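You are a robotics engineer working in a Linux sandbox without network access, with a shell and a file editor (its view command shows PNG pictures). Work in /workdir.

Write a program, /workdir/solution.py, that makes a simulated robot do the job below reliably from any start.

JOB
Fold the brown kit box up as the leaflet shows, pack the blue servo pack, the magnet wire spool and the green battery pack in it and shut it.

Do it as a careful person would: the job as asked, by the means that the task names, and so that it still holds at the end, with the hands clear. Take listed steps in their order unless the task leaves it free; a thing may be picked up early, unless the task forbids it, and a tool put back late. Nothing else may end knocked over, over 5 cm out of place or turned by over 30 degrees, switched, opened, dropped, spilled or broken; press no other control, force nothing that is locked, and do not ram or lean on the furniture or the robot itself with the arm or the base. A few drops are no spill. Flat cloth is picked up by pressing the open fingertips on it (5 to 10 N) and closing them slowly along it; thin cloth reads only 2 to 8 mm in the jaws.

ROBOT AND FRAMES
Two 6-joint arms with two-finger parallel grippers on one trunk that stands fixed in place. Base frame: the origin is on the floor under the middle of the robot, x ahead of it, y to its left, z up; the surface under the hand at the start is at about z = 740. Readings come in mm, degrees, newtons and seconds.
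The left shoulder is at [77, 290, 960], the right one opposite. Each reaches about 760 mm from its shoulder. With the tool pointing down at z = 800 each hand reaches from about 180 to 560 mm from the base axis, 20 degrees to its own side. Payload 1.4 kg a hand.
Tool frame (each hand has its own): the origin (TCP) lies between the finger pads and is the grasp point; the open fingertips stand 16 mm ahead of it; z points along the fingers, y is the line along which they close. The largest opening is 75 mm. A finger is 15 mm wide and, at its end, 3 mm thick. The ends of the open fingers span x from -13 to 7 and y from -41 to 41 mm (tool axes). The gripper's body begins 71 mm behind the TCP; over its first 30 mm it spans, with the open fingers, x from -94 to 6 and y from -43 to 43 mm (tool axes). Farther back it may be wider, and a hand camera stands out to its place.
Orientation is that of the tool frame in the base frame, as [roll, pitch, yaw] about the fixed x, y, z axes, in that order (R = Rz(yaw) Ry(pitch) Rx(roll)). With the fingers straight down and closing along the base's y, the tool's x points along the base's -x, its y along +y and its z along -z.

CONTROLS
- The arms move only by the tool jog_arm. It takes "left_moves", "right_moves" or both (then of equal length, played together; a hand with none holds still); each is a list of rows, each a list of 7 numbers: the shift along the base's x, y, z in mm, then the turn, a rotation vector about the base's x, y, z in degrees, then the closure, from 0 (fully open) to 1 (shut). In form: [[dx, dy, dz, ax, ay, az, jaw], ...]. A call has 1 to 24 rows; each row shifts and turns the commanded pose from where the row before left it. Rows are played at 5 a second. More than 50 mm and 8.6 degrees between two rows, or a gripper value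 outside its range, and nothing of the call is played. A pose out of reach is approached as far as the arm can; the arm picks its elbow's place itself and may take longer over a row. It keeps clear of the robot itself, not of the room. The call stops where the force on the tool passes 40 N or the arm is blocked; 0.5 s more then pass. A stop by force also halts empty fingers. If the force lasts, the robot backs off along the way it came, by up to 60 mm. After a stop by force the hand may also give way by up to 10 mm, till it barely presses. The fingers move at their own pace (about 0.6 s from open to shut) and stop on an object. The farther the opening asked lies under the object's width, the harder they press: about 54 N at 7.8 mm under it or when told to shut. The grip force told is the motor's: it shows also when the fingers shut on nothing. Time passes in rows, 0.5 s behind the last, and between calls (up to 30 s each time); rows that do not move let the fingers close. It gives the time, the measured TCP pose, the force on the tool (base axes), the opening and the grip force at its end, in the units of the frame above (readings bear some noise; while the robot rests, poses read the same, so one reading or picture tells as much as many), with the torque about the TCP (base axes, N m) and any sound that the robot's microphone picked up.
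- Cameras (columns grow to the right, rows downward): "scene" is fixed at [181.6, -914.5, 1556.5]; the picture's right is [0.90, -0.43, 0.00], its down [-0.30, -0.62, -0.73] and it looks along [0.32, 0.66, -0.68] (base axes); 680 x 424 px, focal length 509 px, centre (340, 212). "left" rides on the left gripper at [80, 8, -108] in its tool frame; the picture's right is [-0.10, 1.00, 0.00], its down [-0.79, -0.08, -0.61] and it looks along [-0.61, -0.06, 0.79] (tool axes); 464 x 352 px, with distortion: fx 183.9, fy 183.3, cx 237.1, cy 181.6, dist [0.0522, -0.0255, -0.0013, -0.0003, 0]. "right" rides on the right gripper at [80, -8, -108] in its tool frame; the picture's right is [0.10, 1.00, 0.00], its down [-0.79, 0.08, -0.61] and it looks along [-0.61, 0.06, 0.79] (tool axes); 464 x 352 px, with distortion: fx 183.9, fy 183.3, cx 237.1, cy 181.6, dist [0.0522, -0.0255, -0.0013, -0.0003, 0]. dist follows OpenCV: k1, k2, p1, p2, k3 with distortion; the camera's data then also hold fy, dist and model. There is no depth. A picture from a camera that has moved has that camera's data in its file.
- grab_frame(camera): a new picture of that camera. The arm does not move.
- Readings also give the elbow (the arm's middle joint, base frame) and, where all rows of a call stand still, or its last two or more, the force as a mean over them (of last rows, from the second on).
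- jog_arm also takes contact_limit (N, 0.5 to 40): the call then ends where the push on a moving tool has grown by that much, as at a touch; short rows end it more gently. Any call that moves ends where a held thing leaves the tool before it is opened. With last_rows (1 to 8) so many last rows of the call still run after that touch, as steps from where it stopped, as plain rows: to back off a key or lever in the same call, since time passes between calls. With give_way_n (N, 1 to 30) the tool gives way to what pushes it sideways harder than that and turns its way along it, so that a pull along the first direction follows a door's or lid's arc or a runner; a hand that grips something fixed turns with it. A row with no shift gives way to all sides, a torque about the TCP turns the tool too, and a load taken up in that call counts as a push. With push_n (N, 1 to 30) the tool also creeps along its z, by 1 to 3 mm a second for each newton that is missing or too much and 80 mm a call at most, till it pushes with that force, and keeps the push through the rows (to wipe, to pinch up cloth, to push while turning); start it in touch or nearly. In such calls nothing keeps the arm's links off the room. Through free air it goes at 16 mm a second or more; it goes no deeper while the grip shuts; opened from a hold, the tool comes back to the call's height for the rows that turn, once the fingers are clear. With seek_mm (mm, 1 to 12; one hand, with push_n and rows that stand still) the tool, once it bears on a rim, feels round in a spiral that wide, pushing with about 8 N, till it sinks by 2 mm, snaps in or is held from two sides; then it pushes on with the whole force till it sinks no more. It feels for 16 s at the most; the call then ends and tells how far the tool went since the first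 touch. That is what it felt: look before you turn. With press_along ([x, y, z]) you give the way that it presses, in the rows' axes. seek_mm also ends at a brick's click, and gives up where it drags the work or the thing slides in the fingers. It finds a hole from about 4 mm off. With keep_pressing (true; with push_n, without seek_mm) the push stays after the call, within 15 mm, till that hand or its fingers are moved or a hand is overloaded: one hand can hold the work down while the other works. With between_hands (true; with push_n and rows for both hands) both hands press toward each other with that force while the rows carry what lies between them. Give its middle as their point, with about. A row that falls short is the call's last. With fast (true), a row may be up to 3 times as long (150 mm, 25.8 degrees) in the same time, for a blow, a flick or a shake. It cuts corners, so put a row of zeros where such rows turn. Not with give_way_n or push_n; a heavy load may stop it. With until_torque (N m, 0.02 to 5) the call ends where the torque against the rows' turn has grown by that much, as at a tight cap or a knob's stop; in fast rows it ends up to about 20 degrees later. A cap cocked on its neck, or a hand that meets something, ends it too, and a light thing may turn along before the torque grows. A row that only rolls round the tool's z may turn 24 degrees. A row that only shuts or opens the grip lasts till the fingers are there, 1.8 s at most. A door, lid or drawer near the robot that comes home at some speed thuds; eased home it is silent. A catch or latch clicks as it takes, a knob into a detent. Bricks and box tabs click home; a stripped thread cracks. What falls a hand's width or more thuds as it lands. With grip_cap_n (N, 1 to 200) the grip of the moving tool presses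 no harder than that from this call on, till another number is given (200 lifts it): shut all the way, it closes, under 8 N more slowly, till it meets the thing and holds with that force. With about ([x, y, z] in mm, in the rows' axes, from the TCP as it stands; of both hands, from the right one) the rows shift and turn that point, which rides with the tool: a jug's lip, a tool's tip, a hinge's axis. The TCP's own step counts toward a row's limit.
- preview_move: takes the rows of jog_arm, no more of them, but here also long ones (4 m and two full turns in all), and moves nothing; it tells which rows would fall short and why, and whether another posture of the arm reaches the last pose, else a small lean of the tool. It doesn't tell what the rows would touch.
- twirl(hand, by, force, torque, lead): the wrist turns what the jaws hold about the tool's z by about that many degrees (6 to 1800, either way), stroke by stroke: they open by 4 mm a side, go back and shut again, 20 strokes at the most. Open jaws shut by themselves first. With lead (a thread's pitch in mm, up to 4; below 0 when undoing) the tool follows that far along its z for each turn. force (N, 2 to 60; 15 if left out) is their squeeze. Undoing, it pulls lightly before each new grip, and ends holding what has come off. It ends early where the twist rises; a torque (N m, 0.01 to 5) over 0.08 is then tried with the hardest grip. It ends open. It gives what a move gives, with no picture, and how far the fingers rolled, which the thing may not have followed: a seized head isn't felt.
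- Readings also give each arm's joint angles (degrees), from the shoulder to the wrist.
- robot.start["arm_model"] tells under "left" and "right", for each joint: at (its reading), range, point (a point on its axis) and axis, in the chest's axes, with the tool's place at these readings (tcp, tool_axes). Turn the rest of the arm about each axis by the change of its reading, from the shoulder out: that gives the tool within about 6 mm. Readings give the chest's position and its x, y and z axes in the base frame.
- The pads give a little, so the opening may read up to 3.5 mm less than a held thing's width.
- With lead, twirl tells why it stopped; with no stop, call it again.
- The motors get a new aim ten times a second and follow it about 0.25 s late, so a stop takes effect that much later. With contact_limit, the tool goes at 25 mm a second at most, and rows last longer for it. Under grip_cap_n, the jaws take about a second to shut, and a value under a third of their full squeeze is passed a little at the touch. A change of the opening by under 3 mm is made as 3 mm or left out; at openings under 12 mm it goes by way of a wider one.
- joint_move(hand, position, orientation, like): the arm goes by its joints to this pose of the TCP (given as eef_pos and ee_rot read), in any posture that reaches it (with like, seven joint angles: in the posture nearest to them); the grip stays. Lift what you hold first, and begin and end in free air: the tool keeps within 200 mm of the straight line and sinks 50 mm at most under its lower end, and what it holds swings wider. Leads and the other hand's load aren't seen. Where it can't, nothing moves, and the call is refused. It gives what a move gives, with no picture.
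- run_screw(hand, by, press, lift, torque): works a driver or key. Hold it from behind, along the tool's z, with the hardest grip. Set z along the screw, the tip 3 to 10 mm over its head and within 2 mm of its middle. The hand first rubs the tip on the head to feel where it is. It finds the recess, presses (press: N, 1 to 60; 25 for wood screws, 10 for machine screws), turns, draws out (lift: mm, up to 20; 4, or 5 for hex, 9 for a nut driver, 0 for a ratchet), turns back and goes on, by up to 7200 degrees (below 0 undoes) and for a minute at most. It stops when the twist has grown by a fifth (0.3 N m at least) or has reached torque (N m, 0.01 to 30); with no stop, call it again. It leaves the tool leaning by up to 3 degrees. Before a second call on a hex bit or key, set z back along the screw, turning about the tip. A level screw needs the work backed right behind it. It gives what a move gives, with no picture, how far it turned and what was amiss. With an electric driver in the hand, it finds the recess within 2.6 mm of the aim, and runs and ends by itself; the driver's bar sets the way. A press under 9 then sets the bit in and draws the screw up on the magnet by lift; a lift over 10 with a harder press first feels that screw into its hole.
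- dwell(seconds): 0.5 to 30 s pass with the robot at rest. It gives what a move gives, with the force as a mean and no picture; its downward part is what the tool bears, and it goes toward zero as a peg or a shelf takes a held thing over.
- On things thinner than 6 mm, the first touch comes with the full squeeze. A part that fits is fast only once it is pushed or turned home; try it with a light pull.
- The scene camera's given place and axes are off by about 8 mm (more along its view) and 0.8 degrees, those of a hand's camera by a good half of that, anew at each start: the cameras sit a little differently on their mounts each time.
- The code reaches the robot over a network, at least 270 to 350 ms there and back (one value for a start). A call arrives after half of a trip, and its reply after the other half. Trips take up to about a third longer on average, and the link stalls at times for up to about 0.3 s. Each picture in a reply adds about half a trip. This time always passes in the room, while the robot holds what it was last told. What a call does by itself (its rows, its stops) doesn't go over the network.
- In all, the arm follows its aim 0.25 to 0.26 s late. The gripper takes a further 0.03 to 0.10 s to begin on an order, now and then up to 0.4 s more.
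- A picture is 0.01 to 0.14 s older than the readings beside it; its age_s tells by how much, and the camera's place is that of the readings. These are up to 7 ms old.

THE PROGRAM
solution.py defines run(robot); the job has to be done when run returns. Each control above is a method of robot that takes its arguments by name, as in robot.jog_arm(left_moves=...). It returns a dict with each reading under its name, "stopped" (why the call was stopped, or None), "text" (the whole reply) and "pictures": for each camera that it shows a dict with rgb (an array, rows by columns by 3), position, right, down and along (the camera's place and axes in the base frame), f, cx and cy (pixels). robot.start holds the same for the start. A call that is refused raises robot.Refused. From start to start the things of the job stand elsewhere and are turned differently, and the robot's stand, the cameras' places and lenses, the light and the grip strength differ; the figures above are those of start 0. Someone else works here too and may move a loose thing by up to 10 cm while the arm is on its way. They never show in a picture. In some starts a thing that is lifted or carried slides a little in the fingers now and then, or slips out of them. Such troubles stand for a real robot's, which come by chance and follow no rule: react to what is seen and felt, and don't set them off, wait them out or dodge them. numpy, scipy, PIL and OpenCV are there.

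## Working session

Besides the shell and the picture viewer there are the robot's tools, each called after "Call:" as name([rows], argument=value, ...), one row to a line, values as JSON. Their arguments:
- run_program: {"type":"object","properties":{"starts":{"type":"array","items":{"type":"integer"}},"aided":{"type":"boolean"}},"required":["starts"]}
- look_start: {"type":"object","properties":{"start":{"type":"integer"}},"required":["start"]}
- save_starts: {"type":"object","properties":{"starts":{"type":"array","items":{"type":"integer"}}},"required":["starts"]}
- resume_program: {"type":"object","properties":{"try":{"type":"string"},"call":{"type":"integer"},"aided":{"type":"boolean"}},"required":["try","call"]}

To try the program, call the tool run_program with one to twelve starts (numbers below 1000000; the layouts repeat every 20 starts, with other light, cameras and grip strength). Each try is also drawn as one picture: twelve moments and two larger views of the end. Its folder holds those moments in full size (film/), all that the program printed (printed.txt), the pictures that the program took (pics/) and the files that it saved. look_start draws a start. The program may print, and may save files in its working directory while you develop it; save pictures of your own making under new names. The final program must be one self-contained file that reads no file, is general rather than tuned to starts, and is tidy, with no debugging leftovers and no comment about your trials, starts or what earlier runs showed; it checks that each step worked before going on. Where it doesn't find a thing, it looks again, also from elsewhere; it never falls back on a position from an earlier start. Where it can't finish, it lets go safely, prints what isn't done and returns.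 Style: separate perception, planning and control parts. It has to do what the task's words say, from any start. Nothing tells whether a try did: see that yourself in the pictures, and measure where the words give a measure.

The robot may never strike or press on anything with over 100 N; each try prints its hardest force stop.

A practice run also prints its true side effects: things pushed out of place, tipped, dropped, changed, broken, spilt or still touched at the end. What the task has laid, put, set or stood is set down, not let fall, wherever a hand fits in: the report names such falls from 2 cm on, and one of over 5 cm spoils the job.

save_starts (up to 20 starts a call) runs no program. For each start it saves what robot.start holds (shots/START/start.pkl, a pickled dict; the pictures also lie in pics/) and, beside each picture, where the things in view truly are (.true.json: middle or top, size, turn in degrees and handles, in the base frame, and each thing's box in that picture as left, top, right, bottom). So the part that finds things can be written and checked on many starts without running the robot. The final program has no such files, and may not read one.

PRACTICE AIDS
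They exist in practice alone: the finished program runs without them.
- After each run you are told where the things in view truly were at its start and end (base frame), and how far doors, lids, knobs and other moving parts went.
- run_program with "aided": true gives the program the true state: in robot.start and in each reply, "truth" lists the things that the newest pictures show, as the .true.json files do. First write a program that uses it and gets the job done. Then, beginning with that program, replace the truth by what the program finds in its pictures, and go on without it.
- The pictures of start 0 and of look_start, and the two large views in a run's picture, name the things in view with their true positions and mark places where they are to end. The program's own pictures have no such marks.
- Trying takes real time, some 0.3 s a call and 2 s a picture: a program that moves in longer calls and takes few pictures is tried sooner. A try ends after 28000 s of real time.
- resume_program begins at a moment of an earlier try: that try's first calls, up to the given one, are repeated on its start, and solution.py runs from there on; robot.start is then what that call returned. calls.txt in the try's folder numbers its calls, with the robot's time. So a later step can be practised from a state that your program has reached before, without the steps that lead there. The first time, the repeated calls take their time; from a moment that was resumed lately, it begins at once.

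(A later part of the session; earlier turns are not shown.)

```bash
cd /workdir; cat $(ls -d runs/*|tail -1)/out.txt
```

```text
7 down l g[70.  40.   2.7] e[-5.4  3.4 -4.3] F[-2.3 -1.4 29.7] w71.4 B[0. 0. 1.] -179.0/0 
8 pinch l g[70.  40.   2.7] e[ 2.5  1.6 -3.6] F[ 1.6 -2.2 22.9] w61.8 B[ 1. -0.  1.] -179.0/0 
10 t l g[70.  40.   2.7] e[-6.7  2.2 -4.2] F[ 1.6 -0.4 24.7] w45.2 B[ 1. -0.  1.] -179.0/0 
11 t l g[70.  40.   2.7] e[-14.9   2.7  -5.2] F[-0.2 -1.1 23.6] w29.9 B[ 1. -0.  1.] -179.0/0 
12 turned l g[70.  40.   2.7] e[-25.6   6.4 -25.1] F[-3.5 -2.9 24.6] w0.0 B[ 2. -0.  1.] -179.0/0 
13 let go l g[70.  40.  32.7] e[0.4 1.3 2.7] F[ 0.9  0.1 -2.4] B[-9.9  3.2  2. ] -180.0/0 lbe=1
15 NOTE [('right hand out of reach, approached as far as the arm can', 'row 1 (row 1: the arm would meet the other arm; short by 14.0 mm and 0.0 degrees)')]
16 NOTE [('left hand out of reach, approached as far as the arm can', 'row 1 (row 1: the arm would meet the other arm; short by 4.0 mm and 6.0 degrees)')]
17 NOTE [('left hand out of reach, approached as far as the arm can', 'row 1 (row 1: the arm would meet the other arm; short by 11.0 mm and 6.0 degrees)')]
17 edge l g[133.5  45.    0. ] e[-11.7   4.8  76.2] F[ 0.4  2.8 -2.5] B[0. 0. 2.] -180.0/0 rbe=1 lbe=1
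18 NOTE [('left hand out of reach, approached as far as the arm can', 'row 1 (row 1: the arm would meet the other arm; short by 44.0 mm and 5.0 degrees)')]
18 13 l g[120.5  49.8  87.3] e[  1.3   0.1 -11.1] F[ 1.1  1.9 -2.8] B[0. 0. 2.] -180.0/0 rbe=1 lbe=1
19 NOTE [('left hand out of reach, approached as far as the arm can', 'row 1 (row 1: the arm would meet the other arm; short by 5.0 mm and 1.0 degrees)')]
19 lifted l g[ 97.   49.8 119.1] e[ 24.8   0.1 -42.9] F[ 0.9  2.9 -2.5] B[0. 0. 2.] -180.0/0 rbe=1 lbe=1
20 NOTE [('left hand out of reach, approached as far as the arm can', 'row 2 (row 2: the arm would meet the other arm; short by 44.0 mm and 6.0 degrees)')]
20 released l g[117.   49.8 119.1] e[ 40.4  -2.3 -53.9] F[-4.4  4.1  3.1] B[3. 0. 1.] 180.0/0 rbe=1 lbe=1
21 NOTE [('left hand out of reach, approached as far as the arm can', 'row 1 (row 1: the arm would meet the other arm; short by 30.0 mm and 5.0 degrees)')]
22 NOTE [('left hand out of reach, approached as far as the arm can', 'row 1 (row 1: the arm would meet the other arm; short by 43.0 mm and 0.0 degrees)')]
22 at edge l g[126.4  41.2   9.4] e[31.6  5.5 56. ] F[-4.1  3.5  2. ] B[3. 0. 2.] 180.0/0 rbe=1 lbe=1
23 NOTE [('left hand out of reach, approached as far as the arm can', 'row 1 (row 1: the arm would meet the other arm; short by 11.0 mm and 0.0 degrees)')]
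23 up l g[79.2 45.  36.6] e[78.6  0.7 30. ] F[ 3.3 -0.4 -4.9] B[3. 0. 2.] 180.0/0 rbe=1 lbe=1
24 NOTE [('left hand out of reach, approached as far as the arm can', 'row 7 (row 7: the arm would meet the other arm; short by 5.0 mm and 1.0 degrees)')]
24 over l g[48.6 45.   4. ] e[107.5  -6.4  62.8] F[-10.3   9.3  23.9] B[14. -2.  2.] 179.0/0 lfe=1 lbe=1
25 NOTE [('left hand out of reach, approached as far as the arm can', 'row 4 (row 4: the arm would meet the other arm; short by 28.0 mm and 0.0 degrees)')]
25 back l g[100.   41.2  75.9] e[32.4  7.2  7.5] F[ 2.6  0.2 -2.4] B[ 6. -1.  1.] -179.0/0 lfe=1 lbe=1
26 NOTE [('left hand out of reach, approached as far as the arm can', 'row 1 (row 1: the arm would meet the other arm; short by 23.0 mm and 4.0 degrees)')]
28 NOTE [('left hand out of reach, approached as far as the arm can', 'row 1 (row 1: the arm would meet the other arm; short by 32.0 mm and 8.0 degrees)')]
29 NOTE [('stopped', 'stopped in row 9 (left hand): the force on the tool passed its limit at 43 N (the readings are from after the stop) (hand on the other arm); the commanded pose is now the measured one'), ('stops so far', '1, the hardest at 43 N'), ('stopped in row 9 (left hand)', 'the force on the tool passed its limit at 43 N (the readings are from after the stop) (hand on the other arm); the commanded pose is now the measured one')]
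29 edge l g[23.8 67.5  6.2] e[0. 0. 0.] F[-2.1  0.   6.4] B[-2.  2.  1.] -179.0/0 lfe=1 lbe=1
30 NOTE [('left hand out of reach, approached as far as the arm can', 'row 2 (row 2: the arm would meet the other arm; short by 3.0 mm and 6.0 degrees)'), ('stops so far', '1, the hardest at 43 N')]
30 13 l g[25.1 67.5 17.3] e[-2.9 -0.5 -9. ] F[-2.5  2.7  3.4] B[-1.9  3.   1. ] -179.0/0 lfe=1 lbe=1
31 NOTE [('left hand out of reach, approached as far as the arm can', 'row 2 (row 2: the arm would meet the other arm; short by 21.0 mm and 4.0 degrees)'), ('the left forearm leant on something, up to 5 N', ''), ('stops so far', '1, the hardest at 43 N')]
31 lifted l g[48.6 67.5 49. ] e[-46.2  20.3 -36.9] F[-1.   0.7 -0.9] B[-1.9  3.   1. ] -179.0/0 lfe=1 lbe=1
32 NOTE [('left hand out of reach, approached as far as the arm can', 'row 1 (row 1: the arm would meet the other arm; short by 7.0 mm and 1.0 degrees)'), ('stops so far', '1, the hardest at 43 N')]
32 released l g[28.6 67.5 49. ] e[-46.8  12.6 -42.2] F[-0.6  3.5  3.7] B[-4.   2.1  2. ] -178.0/0 lfe=1 lbe=1
33 NOTE [('left hand out of reach, approached as far as the arm can', 'row 1 (row 1: the arm would meet the other arm; short by 35.0 mm and 7.0 degrees)'), ('stops so far', '1, the hardest at 43 N')]
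34 NOTE [('left hand out of reach, approached as far as the arm can', 'row 1 (row 1: the arm would meet the other arm; short by 48.0 mm and 0.0 degrees)'), ('stops so far', '1, the hardest at 43 N')]
34 at edge l g[-126.4   41.2    9.4] e[105.8  38.7  -3. ] F[1.  3.  3.6] B[-5.   2.1  2. ] -178.0/0 lfe=1 lbe=1
35 NOTE [('left hand out of reach, approached as far as the arm can', 'row 1 (row 1: the arm would meet the other arm; short by 19.0 mm and 1.0 degrees)'), ('stops so far', '1, the hardest at 43 N')]
35 up l g[-79.2  45.   36.6] e[ 50.3  37.7 -27.7] F[-0.6  1.  -1.1] B[-5.9  3.1  2. ] -178.0/0 lfe=1 lbe=1
36 NOTE [('left hand out of reach, approached as far as the arm can', 'row 1 (row 1: the arm would meet the other arm; short by 4.0 mm and 1.0 degrees)'), ('stops so far', '1, the hardest at 43 N')]
36 over l g[-48.6  45.    4. ] e[19.1 38.1  4.6] F[-0.9  1.  -0.3] B[-5.9  3.1  2. ] -178.0/0 lfe=1 lbe=1
37 NOTE [('left hand out of reach, approached as far as the arm can', 'row 1 (row 1: the arm would meet the other arm; short by 13.0 mm and 2.0 degrees)'), ('stops so far', '1, the hardest at 43 N')]
37 back l g[-100.    41.2   75.9] e[ 70.4  41.6 -67.4] F[ 0.   0.3 -1.6] B[-5.9  3.1  2. ] -178.0/0 lfe=1 lbe=1
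38 NOTE [('left hand out of reach, approached as far as the arm can', 'row 1 (row 1: the arm would meet the other arm; short by 42.0 mm and 6.0 degrees)'), ('stops so far', '1, the hardest at 43 N')]
39 sides l g[ -0. 110. 130.] e[ -22.2  -30.  -121.4] F[-0.8  1.3 -1.1] r g[ -3.2 -91.9   2.7] e[-15.7 -22.   12.7] F[-1.1 -0.8  0. ] B[0. 0. 2.] -178.0/0 lfe=1 lbe=1
```

```bash
cd /workdir && ls && ls dev runs && cat dev/x1.py && cat dev/x2.py
```

```text
dev
pics
runs
shots
solution.py
start0
view
dev:
__pycache__
cal.pkl
cfit.py
cfit2.py
fr.py
kfit.py
kin0.py
kin1.py
kp.py
kp2.py
lay.py
p1.py
sheet.py
v0.py
v1.py
v2.py
v3.py
v4.py
v5.py
x0.py
x1.py
x2.py

runs:
002_start0
003_start15
004_start15
005_start15
006_start15
007_start15
008_start15
009_start15
009_start3
010_start15
011_start15
012_start15
013_start15
014_start15
015_start15
016_start15
017_start15
import numpy as np, pickle, time, os, sys
from scipy.spatial.transform import Rotation as Ro
np.set_printoptions(precision=1,suppress=True,linewidth=200)
def Rz(a): return Ro.from_euler('z',a,degrees=True).as_matrix()
def Ry(a): return Ro.from_euler('y',a,degrees=True).as_matrix()
def Rx(a): return Ro.from_euler('x',a,degrees=True).as_matrix()
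def rv(R): return Ro.from_matrix(R).as_rotvec(degrees=True)
def vr(w): return Ro.from_rotvec(w,degrees=True).as_matrix()
def eul(r): return Ro.from_euler('xyz',r,degrees=True).as_matrix()
D=eul([180,0,180])
H=('left','right')
TOOL=np.array([44.0,0,166.25])
LO=np.array([-148,-88,2,-86,4,-116.]); HI=np.array([173,118,175,86,176,116.])
class Kin:
    def __init__(s,h):
        s.s=1 if h=='right' else -1; s.o=np.array([60,-300.*s.s,960])
    def fk(s,q):
        Z=Rz(s.s*q[0]); a=Ry(q[1]); b=Ry(q[1]+q[2]); c=Ry(q[1]+q[2]+q[3])
        W=s.o+Z@(np.array([20,0,0])+a@[0,0,264]+b@[-60,0,245]+c@[0,0,74])
        R=Z@c@Rx(s.s*(q[4]-90))@Rz(s.s*q[5])
        return W+R@TOOL,R
    def ik(s,p,R):
        W=p-R@TOOL-s.o; th=np.degrees(np.arctan2(W[1],W[0])); M=Rz(-th)@R
        al=-np.degrees(np.arcsin(np.clip(M[1,2],-1,1))); ph=np.degrees(np.arctan2(M[0,2],M[2,2]))%360
        ga=np.degrees(np.arctan2(M[1,0],M[1,1]))
        r=np.hypot(W[0],W[1])-20-74*np.sin(np.radians(ph)); z=W[2]-74*np.cos(np.radians(ph))
        l1,l2=264,np.hypot(60,245); c=(r*r+z*z-l1*l1-l2*l2)/(2*l1*l2)
        e=np.arccos(np.clip(c,-1,1))
        q2=np.degrees(np.arctan2(r,z)-np.arctan2(l2*np.sin(e),l1+l2*np.cos(e))); q3=np.degrees(e+np.arctan2(60,245))
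        q=np.array([s.s*th,q2,q3,ph-q2-q3,90+s.s*al,s.s*ga])
        return q,(c<0.985 and np.all(q>LO) and np.all(q<HI))
class B:
    def __init__(s,robot):
        s.robot=robot; s.r=robot.start; s.log=[('start',{},robot.start)]
        s.k={h:Kin(h) for h in H}
        s.c={h:s.meas(h) for h in H}; s.goal=dict(s.c); s.qd={h:s.q(h) for h in H}
        s.off={h:np.zeros(6) for h in H}
        s.d={h:np.array([.25,1.2,0.8,.9,.55,.5]) for h in H}; s.up={h:s.d[h].copy() for h in H}; s.dn={h:-s.d[h] for h in H}
        s.j={h:float(np.clip(round(1-s.r[h+'_gripper_width']/75,1),0,1)) for h in H}
        s.verbose=True; s.n=0
    def meas(s,h): return np.array(s.r[h+'_eef_pos']),eul(s.r[h+'_ee_rot'])
    def q(s,h): return s.k[h].ik(*s.meas(h))[0]
    def save(s): pickle.dump(s.log,open('log.pkl','wb'))
    def pic(s,*cams):
        for c in cams:
            r=s.robot.grab_frame(camera=c); s.n+=1; s.log.append(('pic',dict(cam=c,state=s.r,n=s.n),r))
        return r
    def jm(s,h,p,R):
        r=s.robot.joint_move(hand=h,position=[float(x) for x in p],orientation=[float(x) for x in Ro.from_matrix(R).as_euler('xyz',degrees=True)]); s.n+=1
        s.r=r; s.c[h]=s.goal[h]=(np.array(p,float),R); s.qd[h]=s.q(h); s.off[h]=s.k[h].ik(*s.c[h])[0]-s.qd[h]
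        s.log.append(('jm',dict(c=dict(s.c),goal=dict(s.goal)),r)); s.show(h)
    def send(s,cm,**kw):
        n=len(next(iter(cm.values())))
        for k in range(0,n,24):
            mv={}
            for h,ps in cm.items():
                rows=[]
                for p,R,j in ps[k:k+24]:
                    rows.append([float(x) for x in [*(p-s.c[h][0]),*rv(R@s.c[h][1].T),j]]); s.c[h]=(p,R); s.j[h]=j
                mv[h+'_moves']=rows
            s.r=s.robot.jog_arm(**mv,**kw); s.n+=1
            s.log.append(('jog',dict(c=dict(s.c),goal=dict(s.goal),kw=kw),s.r))
            if s.r['stopped']:
                print('STOPPED',s.r['stopped'])
                for h in cm:
                    s.c[h]=s.goal[h]=s.meas(h); s.qd[h]=s.q(h); s.off[h]=np.zeros(6)
                return
    def path(s,paths,step=25,ang=5.5,hold=0,comp=True,learn=False,**kw):
        """paths: hand -> list of (p,R,jaw) way points, equal in number"""
        cm={h:[] for h in paths}
        for i in range(len(next(iter(paths.values())))):
            seg={}; n=1
            for h,w in paths.items():
                p,R,j=w[i]; p0,R0=s.goal[h]
                p=p0 if p is None else np.array(p,float); R=R0 if R is None else R
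                j=(cm[h][-1][2] if cm[h] else s.j[h]) if j is None else j
                seg[h]=(p0,R0,p-p0,rv(R@R0.T),j); s.goal[h]=(p,R)
                n=max(n,int(np.ceil(max(np.linalg.norm(p-p0)/step,np.linalg.norm(seg[h][3])/ang))))
            for h,(p0,R0,d,w,j) in seg.items():
                for t in np.arange(1,n+1)/n:
                    q,ok=s.k[h].ik(p0+d*t,vr(w*t)@R0)
                    if not ok: print('UNREACH',h,p0+d*t,q)
                    if comp: s.off[h]=np.clip(s.off[h]+(q-s.qd[h])*6,s.dn[h],s.up[h])
                    s.qd[h]=q
                    cm[h].append((*s.k[h].fk(q+s.off[h]),j))
        for h in cm: cm[h]+=[cm[h][-1]]*hold
        if learn:
            for h in cm: cm[h]+=[cm[h][-1]]*2
        s.send(cm,**kw)
        if learn:
            for h in cm:
                lag=s.qd[h]+s.off[h]-s.q(h)
                u=s.off[h]>=s.up[h]-1e-6; d=s.off[h]<=s.dn[h]+1e-6
                mid=np.where(u,lag-s.up[h],np.where(d,lag-s.dn[h],0))
                s.up[h]=s.up[h]+np.where(u,.7,.25)*mid; s.dn[h]=s.dn[h]+np.where(d,.7,.25)*mid
                s.up[h]=np.maximum(s.up[h],s.dn[h]+.2)
                if s.verbose: print('   up',s.up[h],'dn',s.dn[h])
        if s.verbose:
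            for h in cm: s.show(h)
    def go(s,h,p=None,R=None,jaw=None,**kw): s.path({h:[(p,R,jaw)]},**kw)
    def rel(s,h,d,**kw): s.go(h,s.goal[h][0]+d,**kw)
    def settle(s,h,n=2,tol=0.12):
        for _ in range(n):
            e=s.qd[h]-s.q(h)
            if np.abs(e/[1,1,1,2,2,4]).max()<tol: break
            lag=s.off[h]+e
            s.off[h]=np.where(np.abs(e)<0.06,s.off[h],np.where(lag*np.sign(e)>0.6*s.d[h],s.off[h]+e,np.sign(e)*s.d[h]*.8))
            s.send({h:[(*s.k[h].fk(s.qd[h]+s.off[h]),s.j[h])]*2})
            if s.verbose: s.show(h,'settle')
    def show(s,h,tag=''):
        r=s.r; p,R=s.meas(h); e=p-s.goal[h][0]; w=rv(R@s.goal[h][1].T)
        ex=[ (k,v) for k,v in r.items() if not any(k.endswith(x) for x in ['_pos','_rot','_force','_torque','_width',' angles','_elbow','position','axes',' force']) and k not in ('text','truth','pictures','time_s') and v is not None and 'joints allow' not in k]
        print(s.n,h[0],tag,'t',r['time_s'],'goal',s.goal[h][0],'err',e,'rot',w,'qe',s.q(h)-s.qd[h],'F',r[h+'_contact_force'],'w',r[h+'_gripper_width'],ex if ex else '')
    def truth(s):
        return {t['name'][14:]:t for t in s.log[-1][2].get('truth',[]) if t['name'].startswith('brown')}
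    def angles(s):
        T=s.truth()
        print('     BOX',T.get('',{}).get('centre'),T.get('',{}).get('yaw'),T.get('',{}).get('tilt'),{k:t['now'] for k,t in T.items() if 'now' in t and abs(t['now'])>0.4})
import numpy as np, pickle, time, os, sys
from x1 import Rx,Ry,Rz,rv,vr,eul,D,H,Kin,Ro
np.set_printoptions(precision=1,suppress=True,linewidth=200)
A=lambda *a: np.array(a,float)
KP=np.array([76,76,76,13,13,10.])
FR=np.array([.25,1.2,0.8,.9,.55,.5])
def jac(k,q,pt):
    def f(q):
        p,R=k.fk(q); return p+R@pt
    p=f(q); return np.array([(f(q+np.eye(6)[i]*.01)-p)/1000/np.radians(.01) for i in range(6)]).T
class Arm:
    def __init__(s,rig,h):
        s.rig=rig; s.h=h; s.k=Kin(h); s.up=FR.copy(); s.dn=-FR.copy(); s.rows=[]
        s.jaw=float(np.clip(round(1-rig.r[h+'_gripper_width']/75,1),0,1)); s.pt=np.zeros(3); s.corr=np.zeros(3)
        s.reset()
    def reset(s):
        s.cmd=s.meas(); s.p,s.R=s.meas(); s.qd=s.q(); s.off=np.zeros(6); s.F=np.zeros(3); s.rows=[]
    def meas(s): return np.array(s.rig.r[s.h+'_eef_pos']),eul(s.rig.r[s.h+'_ee_rot'])
    def q(s): return s.k.ik(*s.meas())[0]
    def tip(s):
        "measured working point in box frame"
        p,R=s.meas(); return s.rig.Rb.T@(p+R@s.pt+s.corr-s.rig.pb)
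    def gtip(s): return s.rig.Rb.T@(s.p+s.R@s.pt+s.corr-s.rig.pb)
    def gR(s): return s.rig.Rb.T@s.R
    def force(s): return s.rig.Rb.T@np.array(s.rig.r[s.h+'_contact_force'])
    def to(s,p=None,R=None,jaw=None,F=None,n=None,step=25,ang=6,pt=None,comp=True):
        "p,R,F in box frame; p is the place of tool point pt"
        g=s.rig
        if pt is not None: s.pt=np.array(pt,float)
        p0=s.p+s.R@s.pt; R0=s.R; F0=s.F
        p=p0 if p is None else g.pb+g.Rb@np.array(p,float)-s.corr; R=R0 if R is None else g.Rb@R; F=F0 if F is None else g.Rb@np.array(F,float)
        if jaw is not None: s.jaw=jaw
        w=rv(R@R0.T)
        if n is None: n=max(1,int(np.ceil(max(np.linalg.norm(p-p0)/step,np.linalg.norm(w)/ang,np.linalg.norm(F-F0)/6))))
        bad=None
        for t in np.arange(1,n+1)/n:
            s.R=vr(w*t)@R0; s.p=p0+(p-p0)*t-s.R@s.pt; s.F=F0+(F-F0)*t
            q,ok=s.k.ik(s.p,s.R)
            if not ok: bad=q
            if comp: s.off=np.clip(s.off+(q-s.qd)*6,s.dn,s.up)
            s.qd=q; s.push()
        if bad is not None: print('UNREACH',s.h,p,bad)
        return s
    def by(s,d,**kw): return s.to(s.gtip()+d,**kw)
    def ff(s): return np.degrees(jac(s.k,s.qd,s.pt).T@s.F/KP) if s.F.any() else 0
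    def push(s): s.rows.append((*s.k.fk(s.qd+s.off+s.ff()),s.jaw))
    def wait(s,n):
        for _ in range(n): s.push()
        return s
    def here(s):
        "take the measured pose as the goal"
        s.p,s.R=s.meas(); s.qd=s.q(); s.off=np.zeros(6); return s
    def learn(s):
        lag=s.qd+s.off-s.q(); u=s.off>=s.up-1e-6; d=s.off<=s.dn+1e-6
        mid=np.where(u,lag-s.up,np.where(d,lag-s.dn,0))
        s.up=s.up+np.where(u,.7,.25)*mid; s.dn=s.dn+np.where(d,.7,.25)*mid; s.up=np.maximum(s.up,s.dn+.2)
class Rig:
    def __init__(s,robot):
        s.robot=robot; s.r=robot.start; s.log=[('start',{},robot.start)]; s.n=0; s.T={}; s.take(s.r)
        s.pb=A(0,0,0); s.Rb=np.eye(3)
        s.L=Arm(s,'left'); s.R=Arm(s,'right'); s.arms=(s.L,s.R)
    def take(s,r):
        s.seen={t['name'].replace('brown kit box','').strip() or 'base':t for t in r.get('truth',[])}; s.T.update(s.seen)
    def frame(s):
        b=s.T['base']; s.pb=A(*b['centre'][:2],740); s.Rb=Rz(b['yaw']+180)
    def save(s): pickle.dump(s.log,open('log.pkl','wb'))
    def pic(s,*cams):
        for c in cams:
            r=s.robot.grab_frame(camera=c); s.n+=1; s.log.append(('pic',dict(cam=c,state=s.r,n=s.n),r)); s.take(r)
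        return r
    def jm(s,a,p,R):
        p=np.array(p,float)
        s.r=s.robot.joint_move(hand=a.h,position=[float(x) for x in p],orientation=[float(x) for x in Ro.from_matrix(R).as_euler('xyz',degrees=True)]); s.n+=1
        a.reset(); a.cmd=(p,R); a.off=a.k.ik(p,R)[0]-a.qd; s.log.append(('jm',{},s.r)); s.take(s.r)
    def sync(s):
        n=max(len(a.rows) for a in s.arms)
        for a in s.arms:
            if a.rows: a.rows+=[a.rows[-1]]*(n-len(a.rows))
            else: a.rows=[(*a.cmd,a.jaw)]*n
    def play(s,hold=0,learn=False,show='',**kw):
        arms=[a for a in s.arms if a.rows]; n=max(len(a.rows) for a in arms)+(2 if learn else hold)
        out={a.h:[] for a in arms}
        for i in range(n):
            st={}
            for a in arms:
                p,R,j=a.rows[min(i,len(a.rows)-1)]; st[a.h]=(p-a.cmd[0],rv(R@a.cmd[1].T),j); a.cmd=(p,R)
            m=max(1,*[int(np.ceil(max(np.linalg.norm(d)/49,np.linalg.norm(w)/8.5))) for d,w,j in st.values()])
            for h,(d,w,j) in st.items(): out[h]+=[[float(x) for x in (*d/m,*w/m,j)]]*m
        for a in arms: a.rows=[]
        ok=True
        for k in range(0,len(out[arms[0].h]),24):
            s.r=s.robot.jog_arm(**{h+'_moves':o[k:k+24] for h,o in out.items()},**kw); s.n+=1
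            s.log.append(('jog',dict(goal={a.h:(a.p,a.R) for a in arms},cmd={a.h:a.cmd for a in arms},kw=kw),s.r)); s.take(s.r)
            ex=[(k,v) for k,v in s.r.items() if not any(k.endswith(x) for x in ['_pos','_rot','_force','_torque','_width',' angles','_elbow','position','axes',' force']) and k not in ('text','truth','pictures','time_s') and v is not None and 'joints allow' not in k]
            if ex: print(s.n,'NOTE',ex)
            if s.r['stopped']:
                for a in arms: a.reset()
                ok=False; break
        if learn and ok:
            for a in arms:
                if not a.F.any(): a.learn()
        if show: s.show(show,arms)
        return ok
    def box(s):
        T=s.seen; b=s.T['base']
        ab=lambda k:''.join(w[0] for w in k.split()) if k!='lid' else 'lid'
        return 'B%s %s/%s '%(s.Rb.T@(A(*b['centre'])-s.pb),b['yaw'],b['tilt'])+' '.join('%s=%.0f'%(ab(k),t['now']) for k,t in T.items() if 'now' in t and abs(t['now'])>0.9)
    def show(s,tag,arms=None):
        print(s.n,tag,*['%s g%s e%s F%s'%(a.h[0],a.gtip(),a.tip()-a.gtip(),a.force())+(' w%.1f'%s.r[a.h+'_gripper_width'] if 0<a.jaw else '') for a in arms or s.arms],s.box())
def tool(yaw=0,lean=0,toward=0):
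    "fingers down, turned by yaw; then the tool's top is leant by lean toward the heading 'toward' (box frame)"
    return vr(lean*A(-np.sin(np.radians(toward)),np.cos(np.radians(toward)),0))@Rz(yaw)@D
TIP=A(0,0,16)
def start(robot):
    sys.stdout=open('out.txt','w',buffering=1)
    return Rig(robot)
def c(a): return np.cos(np.radians(a))
def sn(a): return np.sin(np.radians(a))
```

```bash
cd /workdir && cat dev/p1.py && cat solution.py && cat dev/sheet.py && cat dev/lay.py
```

```text
from x2 import *
Z=A(0,0,1)
def along(out,cam,lean=0,roll=0):
    """closing direction along out; camera on the side cam (horizontal, square to out); top leant outward by lean and toward the camera by roll.
    returns R and the sign of the outer finger's tool y"""
    x=np.array(cam,float); y=np.cross(-Z,x); R=np.array([x,y,-Z]).T
    return vr(np.cross(Z,out)*lean)@vr(np.cross(Z,x)*roll)@R,np.sign(y@out)
def cap(g,a,n): 
    a.wait(1); g.play(grip_cap_n=n)
def pinch_lift(g,a,o,out,cam,Lf,b=14,roll=0,th=60,press=12,grip=5):
    w0=min(75,Lf+b+10); R,sg=along(out,cam,3,roll); B=o-out*b+Z*2.7
    a.to(B+Z*25,R,1-w0/75,pt=A(3,-sg*w0/2,16)); g.play(learn=True,grip_cap_n=grip)
    a.to(B,step=9).to(F=-Z*press,pt=a.pt*[1,.4,1]); a.pt=a.pt/[1,.4,1]; g.play(hold=1,show='down')
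    a.to(B,jaw=1,pt=A(3,-sg*(Lf+b)/2,16)).wait(5); g.play(show='pinch'); g.pic(a.h)
    for t in np.linspace(0,th,9)[1:]:
        e=A(Lf*c(t)+b,Lf*sn(t)); ph=np.degrees(np.arctan2(e[1],e[0]))
        a.to(B,along(out,cam,3-ph,roll)[0],pt=A(3,-sg*np.linalg.norm(e)/2,16),n=1)
        if t<16: g.play(show='t')
    g.play(hold=2,show='turned')
    a.to(jaw=0,F=A(0,0,0),n=2).by(Z*30,n=2); g.play(show='let go',grip_cap_n=200)
def hold(g,a,p,R,f=20,jaw=0):
    a.to(p+Z*25,R,jaw,pt=TIP); g.play(); a.to(p+Z*2.7,step=9).to(F=-Z*f); g.play()
def unhold(g,a,up=70): a.to(F=A(0,0,0),n=2).by(Z*up)
def fold(g,a,o,out,cam,Lf,t0=28,t1=178,lean=8,roll=0,d=14):
    R,sg=along(out,cam,lean,roll); up=-R[:,2]; up=up/up[2]
    def P(t):
        n=out*sn(t)-Z*c(t); r=out*c(t)+Z*sn(t)
        if t<90: return o+Z*1.4+r*Lf+n*1.4-up*d*min(1,(1.4+Lf*sn(t)-4)/d)
        return o+Z*1.4+r*(Lf-d)+n*1.4
    a.to(P(t0)+out*14+Z*45,R,0,pt=A(3,sg*37.5,16)); g.play(learn=True)
    a.to(P(t0)+out*14,step=12).to(P(t0),n=2); g.play(show='at edge')
    for t in np.linspace(t0,100,6)[1:]: a.to(P(t),n=1)
    g.play(show='up')
    for t in np.linspace(100,t1,7)[1:]: a.to(P(t),n=1)
    a.to(F=-Z*4,n=1); g.play(hold=2,show='over')
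    a.to(F=A(0,0,0),n=1)
    for t in np.linspace(t1,80,7)[1:]: a.to(P(t),n=1)
    a.by(out*8+Z*40); g.play(show='back')
def ear(g,a,su,sv,R,t1=150,r=42,z=27,rad=9):
    o=A(su*84,sv*71.2,z); V=A(0,sv,0); I=A(-su,0,0)
    P=lambda t:o+r*(V*c(t)+I*sn(t))+rad*(V*sn(t)-I*c(t))
    a.to(P(-15)+Z*45,R,1,pt=TIP); g.play(learn=True)
    a.to(P(-15),step=15)
    for t in np.linspace(-15,90,8)[1:]: a.to(P(t),n=1)
    g.play(show='ear 90')
    for t in np.linspace(90,t1,6)[1:]: a.to(P(t),n=1)
    g.play(hold=2,show='ear over')
    for t in np.linspace(t1,65,5)[1:]: a.to(P(t),n=1)
    a.by(Z*45); g.play(show='ear back')
X=A(1,0,0); Y=A(0,1,0)
def begin(robot):
    g=start(robot); L,R=g.arms; L.corr=A(1,6,-1); R.corr=A(1,1,-3); return g,L,R

def poke(g,a,o,out,cam,Lf,roll=0,lean=10,th=60,pre=7):
    R,sg=along(out,cam,lean,roll); E=o+out*Lf
    a.to(E+out*12+Z*25,R,0,pt=A(3,sg*37.5,16)); g.play(learn=True)
    a.to(E+out*12,step=9).to(F=-Z*5,n=1).to(E,n=3).to(F=-out*pre-Z*3,n=2); g.play(hold=1,show='edge')
    d=a.tip()-E
    for t in (4,8,13,19,26,34,43,52,th):
        r=out*c(t)+Z*sn(t); n=-out*sn(t)+Z*c(t)
        a.to(o+d+r*Lf,F=-r*pre*(1-t/120)+n*2,n=1)
        if t==13: g.play(show='13')
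    g.play(hold=1,show='lifted')
    a.to(o+d+r*Lf+out*20,F=A(0,0,0),n=2); g.play(hold=1,show='released')
import sys; sys.path.insert(0,'/workdir/dev')
from p1 import *
def run(robot):
    g,L,R=begin(robot)
    try:
        g.jm(L,[310,240,920],D); g.jm(R,[330,-260,900],D)
        g.pic('scene'); g.frame()
        L.to(A(60,60,110),along(X,Y)[0]); g.play(); g.pic('left')
        pinch_lift(g,L,A(84,40,0),X,Y,49.5,roll=10,press=26,grip=4); g.frame()
        hold(g,R,A(0,-90,0),tool(0,0,0),25)
        if g.T['left side']['now']<15: poke(g,L,A(84,45,0),X,Y,49.5,roll=15,lean=6)
        fold(g,L,A(84,45,0),X,Y,49.5,roll=15); g.frame()
        L.to(A(-60,60,110),along(X,Y)[0]); g.play(); g.pic('left')
        poke(g,L,A(-84,45,0),-X,Y,49.5,roll=15)
        fold(g,L,A(-84,45,0),-X,Y,49.5,roll=15); g.frame()
        L.to(A(0,110,130),along(X,Y)[0]); g.play(); g.pic('left'); g.show('sides')
        if g.T['left side']['now']<60: return
        ear(g,L,1,1,tool(-45,5,90)); ear(g,L,-1,1,tool(-45,5,90))
        L.to(A(0,110,130),along(X,Y)[0]); g.play(); g.pic('left','scene'); g.show('ears')
    finally: g.save()
import cv2, numpy as np, glob, sys, os
def last(): return sorted(glob.glob('/workdir/runs/*'))[-1]
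def sheet(run,cams='left,right,scene',i0=0,i1=999,cols=4,out='/workdir/view/a.png',crop=(90,60,400,320),w=464):
    ims=[]
    for p in sorted(glob.glob(run+'/pics/*.png')):
        n,c=os.path.basename(p)[:-4].split('_')
        if c not in cams or int(n)==0: continue
        im=cv2.imread(p)
        im=im[crop[1]:crop[3],crop[0]:crop[2]] if c=='scene' else im[::-1,::-1]
        im=cv2.resize(im,(w,w*352//464),interpolation=cv2.INTER_CUBIC)
        cv2.putText(im,n+c[0],(5,20),0,.6,(0,255,255),2); ims.append(im)
    ims=ims[i0:i1]
    while len(ims)%cols: ims.append(np.zeros_like(ims[0]))
    cv2.imwrite(out,np.vstack([np.hstack(ims[i:i+cols]) for i in range(0,len(ims),cols)]))
if __name__=='__main__':
    kw=eval('dict('+(sys.argv[1] if len(sys.argv)>1 else '')+')')
    run=kw.pop('run',None); run=last() if run is None else glob.glob('/workdir/runs/%03d_*'%run if isinstance(run,int) else '/workdir/runs/'+run)[0]
    sheet(run,**kw)
import json,glob,numpy as np
def layout(i):
    T={}
    for c in ('scene','left','right'):
        d=json.load(open(f'/workdir/shots/{i}/pics/000_{c}.true.json'))
        for t in [v for v in d.values() if isinstance(v,list)][0]: T.setdefault(t['name'],t)
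    return T
if __name__=='__main__':
  for i in range(20):
    T=layout(i); f=lambda n,y=True:('%4d %4d'%tuple(T[n]['centre'][:2])+(' %4d'%T[n].get('yaw',0) if y else '')) if n in T else '   -    -'+('    -' if y else '')
    b=T['brown kit box']
    print('%2d'%i,'box %d %4d %3d'%(*b['centre'][:2],b['yaw']%360-180),'| B',f('blue servo pack'),'S',f('magnet wire spool',0),'G',f('green battery pack'),'| blue',f('folded blue t-shirt',0),'red',f('red t-shirt',0),'grn',f('green t-shirt',0),'tray',f('blue tray',0),[k for k in T if not any(w in k for w in ('box','pack','spool','shirt','tray'))])
```

```bash
cd /workdir && python dev/lay.py; ls start0/pics shots/15 shots/15/pics; python - <<'E'
import json
d=json.load(open('/workdir/shots/15/pics/000_scene.true.json'))
for k,v in d.items():
    if isinstance(v,list):
        for t in v: print(t)
    else: print(k,v)
E
```

```text
 0 box 306   16 -14 | B  556  111   74 S  542   10 G  519 -115   67 | blue    -    - red    -    - grn    -    - tray    -    - []
 1 box 305   -3 -23 | B  550   15   24 S  555  -72 G  516 -204  -10 | blue    -    - red  295  301 grn    -    - tray    -    - []
 2 box 353   72  30 | B  559  133  -86 S  580    9 G  586 -106 -109 | blue    -    - red  345  402 grn    -    - tray    -    - []
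 3 box 342   32 -25 | B  526  123  157 S  520   -8 G  545 -137  -77 | blue    -    - red    -    - grn    -    - tray    -    - []
 4 box 281  -13   3 | B  539   60  -81 S  549  -86 G  519 -194  -91 | blue    -    - red  295  301 grn    -    - tray    -    - []
 5 box 342   29  -8 | B  600  102 -121 S  595  -20 G  569 -163  154 | blue    -    - red  345  352 grn    -    - tray    -    - []
 6 box 327  -20   3 | B  599   72  -62 S  586  -22 G  574 -161   86 | blue    -    - red  345  301 grn    -    - tray    -    - []
 7 box 335   -9   5 | B  527   30   91 S  554  -98 G  541 -191  165 | blue    -    - red    -    - grn    -    - tray    -    - []
 8 box 340  105   4 | B  556  125  101 S  507    4 G  524 -105  173 | blue    -    - red  295  402 grn    -    - tray    -    - []
 9 box 501  121 -14 | B  664  133   77 S  665   46 G  646 -105  130 | blue    -    - red  395  401 grn    -    - tray    -    - []
10 box 447    5  -6 | B  627   33  -22 S  649 -117 G  626 -201  110 | blue    -    - red  395  302 grn    -    - tray    -    - []
11 box 336  100   2 | B  577  175   99 S  606   42 G  553  -61   89 | blue    -    - red    -    - grn    -    - tray    -    - []
12 box 298   78  35 | B  551  172   88 S  535   24 G  553 -116  123 | blue    -    - red    -    - grn    -    - tray    -    - []
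13 box 409   86  -2 | B  617   93   72 S  667  -18 G  644 -118 -139 | blue  446 -350 red  395  402 grn    -    - tray    -    - []
14 box 295  120  27 | B  567  214   23 S  536   88 G  537  -61 -108 | blue    -    - red    -    - grn    -    - tray    -    - []
15 box 370   62   1 | B  599  108   80 S  598  -19 G  564 -115 -117 | blue    -    - red    -    - grn    -    - tray    -    - []
16 box 397  133   1 | B  580  218 -103 S  603  122 G  595  -56  -14 | blue    -    - red  345  452 grn    -    - tray    -    - []
17 box 336   55   4 | B  580  123  176 S  584   33 G  589  -62  -92 | blue  396 -350 red  345  402 grn    -    - tray  329 -570 []
18 box 295  -95  19 | B  525   -1  -90 S  513 -101 G  550 -216  132 | blue    -    - red    -    - grn    -    - tray    -    - []
19 box 361  141  19 | B  616  181   58 S  566   89 G  576    8  -69 | blue    -    - red    -    - grn    -    - tray    -    - []
shots/15:
pics
start.pkl

shots/15/pics:
000_left.json
000_left.png
000_left.true.json
000_right.json
000_right.png
000_right.true.json
000_scene.json
000_scene.png
000_scene.true.json

start0/pics:
000_left.json
000_left.png
000_right.json
000_right.png
000_scene.json
000_scene.png
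time_s 0.0
{'name': 'brown kit box', 'centre': [370.0, 62.0, 741.0], 'size': [168.0, 149.0, 3.0], 'yaw': -179.0, 'tilt': 0, 'foot_top_z': [740.0, 743.0], 'box': [169, 204, 273, 261]}
{'name': 'blue servo pack', 'centre': [599.0, 108.0, 752.0], 'size': [66.0, 44.0, 24.0], 'yaw': 80.0, 'tilt': 0, 'foot_top_z': [740.0, 764.0], 'box': [285, 176, 314, 200]}
{'name': 'brown kit box inside', 'top': [370.0, 60.0, 743.0], 'size': [141.0, 112.0], 'yaw': -179.0}
{'name': 'magnet wire spool', 'centre': [598.0, -19.0, 751.0], 'size': [48.0, 48.0, 23.0], 'yaw': 16.0, 'tilt': 0, 'foot_top_z': [740.0, 763.0], 'box': [320, 200, 341, 220]}
{'name': 'green battery pack', 'centre': [564.0, -115.0, 751.0], 'size': [60.0, 32.0, 22.0], 'yaw': -117.0, 'tilt': 0, 'foot_top_z': [740.0, 762.0], 'box': [335, 222, 354, 246]}
{'name': 'brown kit box right lid wing', 'centre': [276.0, -137.0, 741.0], 'handles': [[262.0, -149.0, 741.0]], 'moves': 'turns', 'axis': [-0.02, 1.0, 0.0], 'pivot': [295.0, -133.0, 741.0], 'now': 0.0, 'shut_open': [90.0, 0.0], 'box': [206, 274, 249, 314]}
{'name': 'brown kit box right front ear', 'centre': [259.0, 160.0, 741.0], 'handles': [[263.0, 182.0, 741.0]], 'moves': 'turns', 'axis': [1.0, 0.02, 0.0], 'pivot': [259.0, 130.0, 741.0], 'now': -0.0, 'shut_open': [90.0, 0.0], 'box': [144, 217, 167, 236]}
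{'name': 'brown kit box front wall', 'centre': [368.0, 161.0, 741.0], 'moves': 'turns', 'axis': [1.0, 0.02, 0.0], 'pivot': [368.0, 136.0, 741.0], 'now': -0.0, 'shut_open': [90.0, 0.0], 'box': [158, 196, 238, 228]}
{'name': 'brown kit box lid', 'centre': [374.0, -132.0, 741.0], 'moves': 'turns', 'axis': [-1.0, -0.02, 0.0], 'pivot': [373.0, -62.0, 741.0], 'now': 0.0, 'shut_open': [90.0, 0.0], 'box': [213, 243, 326, 311]}
{'name': 'brown kit box wall top', 'centre': [367.0, 189.0, 741.0], 'moves': 'turns', 'axis': [1.0, 0.02, 0.0], 'pivot': [367.0, 185.0, 741.0], 'now': -0.0, 'shut_open': [90.0, 0.0], 'box': [159, 195, 226, 218]}
{'name': 'brown kit box right side', 'centre': [261.0, 59.0, 741.0], 'moves': 'turns', 'axis': [-0.02, 1.0, 0.0], 'pivot': [286.0, 60.0, 741.0], 'now': -0.0, 'shut_open': [90.0, 0.0], 'box': [148, 228, 199, 270]}
{'name': 'brown kit box right back ear', 'centre': [264.0, -39.0, 741.0], 'handles': [[268.0, -60.0, 741.0]], 'moves': 'turns', 'axis': [-1.0, -0.02, 0.0], 'pivot': [262.0, -12.0, 741.0], 'now': 0.0, 'shut_open': [90.0, 0.0], 'box': [176, 260, 211, 282]}
{'name': 'brown kit box inner wall', 'centre': [367.0, 216.0, 741.0], 'handles': [[366.0, 232.0, 741.0]], 'moves': 'turns', 'axis': [1.0, 0.02, 0.0], 'pivot': [367.0, 192.0, 741.0], 'now': 0.0, 'shut_open': [90.0, 0.0], 'box': [152, 188, 225, 217]}
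{'name': 'brown kit box back wall', 'centre': [372.0, -38.0, 741.0], 'moves': 'turns', 'axis': [-1.0, -0.02, 0.0], 'pivot': [372.0, -13.0, 741.0], 'now': -0.0, 'shut_open': [90.0, 0.0], 'box': [200, 232, 287, 274]}
{'name': 'brown kit box lid flap', 'centre': [376.0, -221.0, 741.0], 'handles': [[376.0, -234.0, 741.0]], 'moves': 'turns', 'axis': [-1.0, -0.02, 0.0], 'pivot': [376.0, -201.0, 741.0], 'now': 0.0, 'shut_open': [90.0, 0.0], 'box': [254, 278, 327, 318]}
{'name': 'brown kit box left lid wing', 'centre': [472.0, -133.0, 741.0], 'handles': [[487.0, -144.0, 741.0]], 'moves': 'turns', 'axis': [0.02, -1.0, 0.0], 'pivot': [454.0, -130.0, 741.0], 'now': 0.0, 'shut_open': [90.0, 0.0], 'box': [287, 243, 335, 275]}
```

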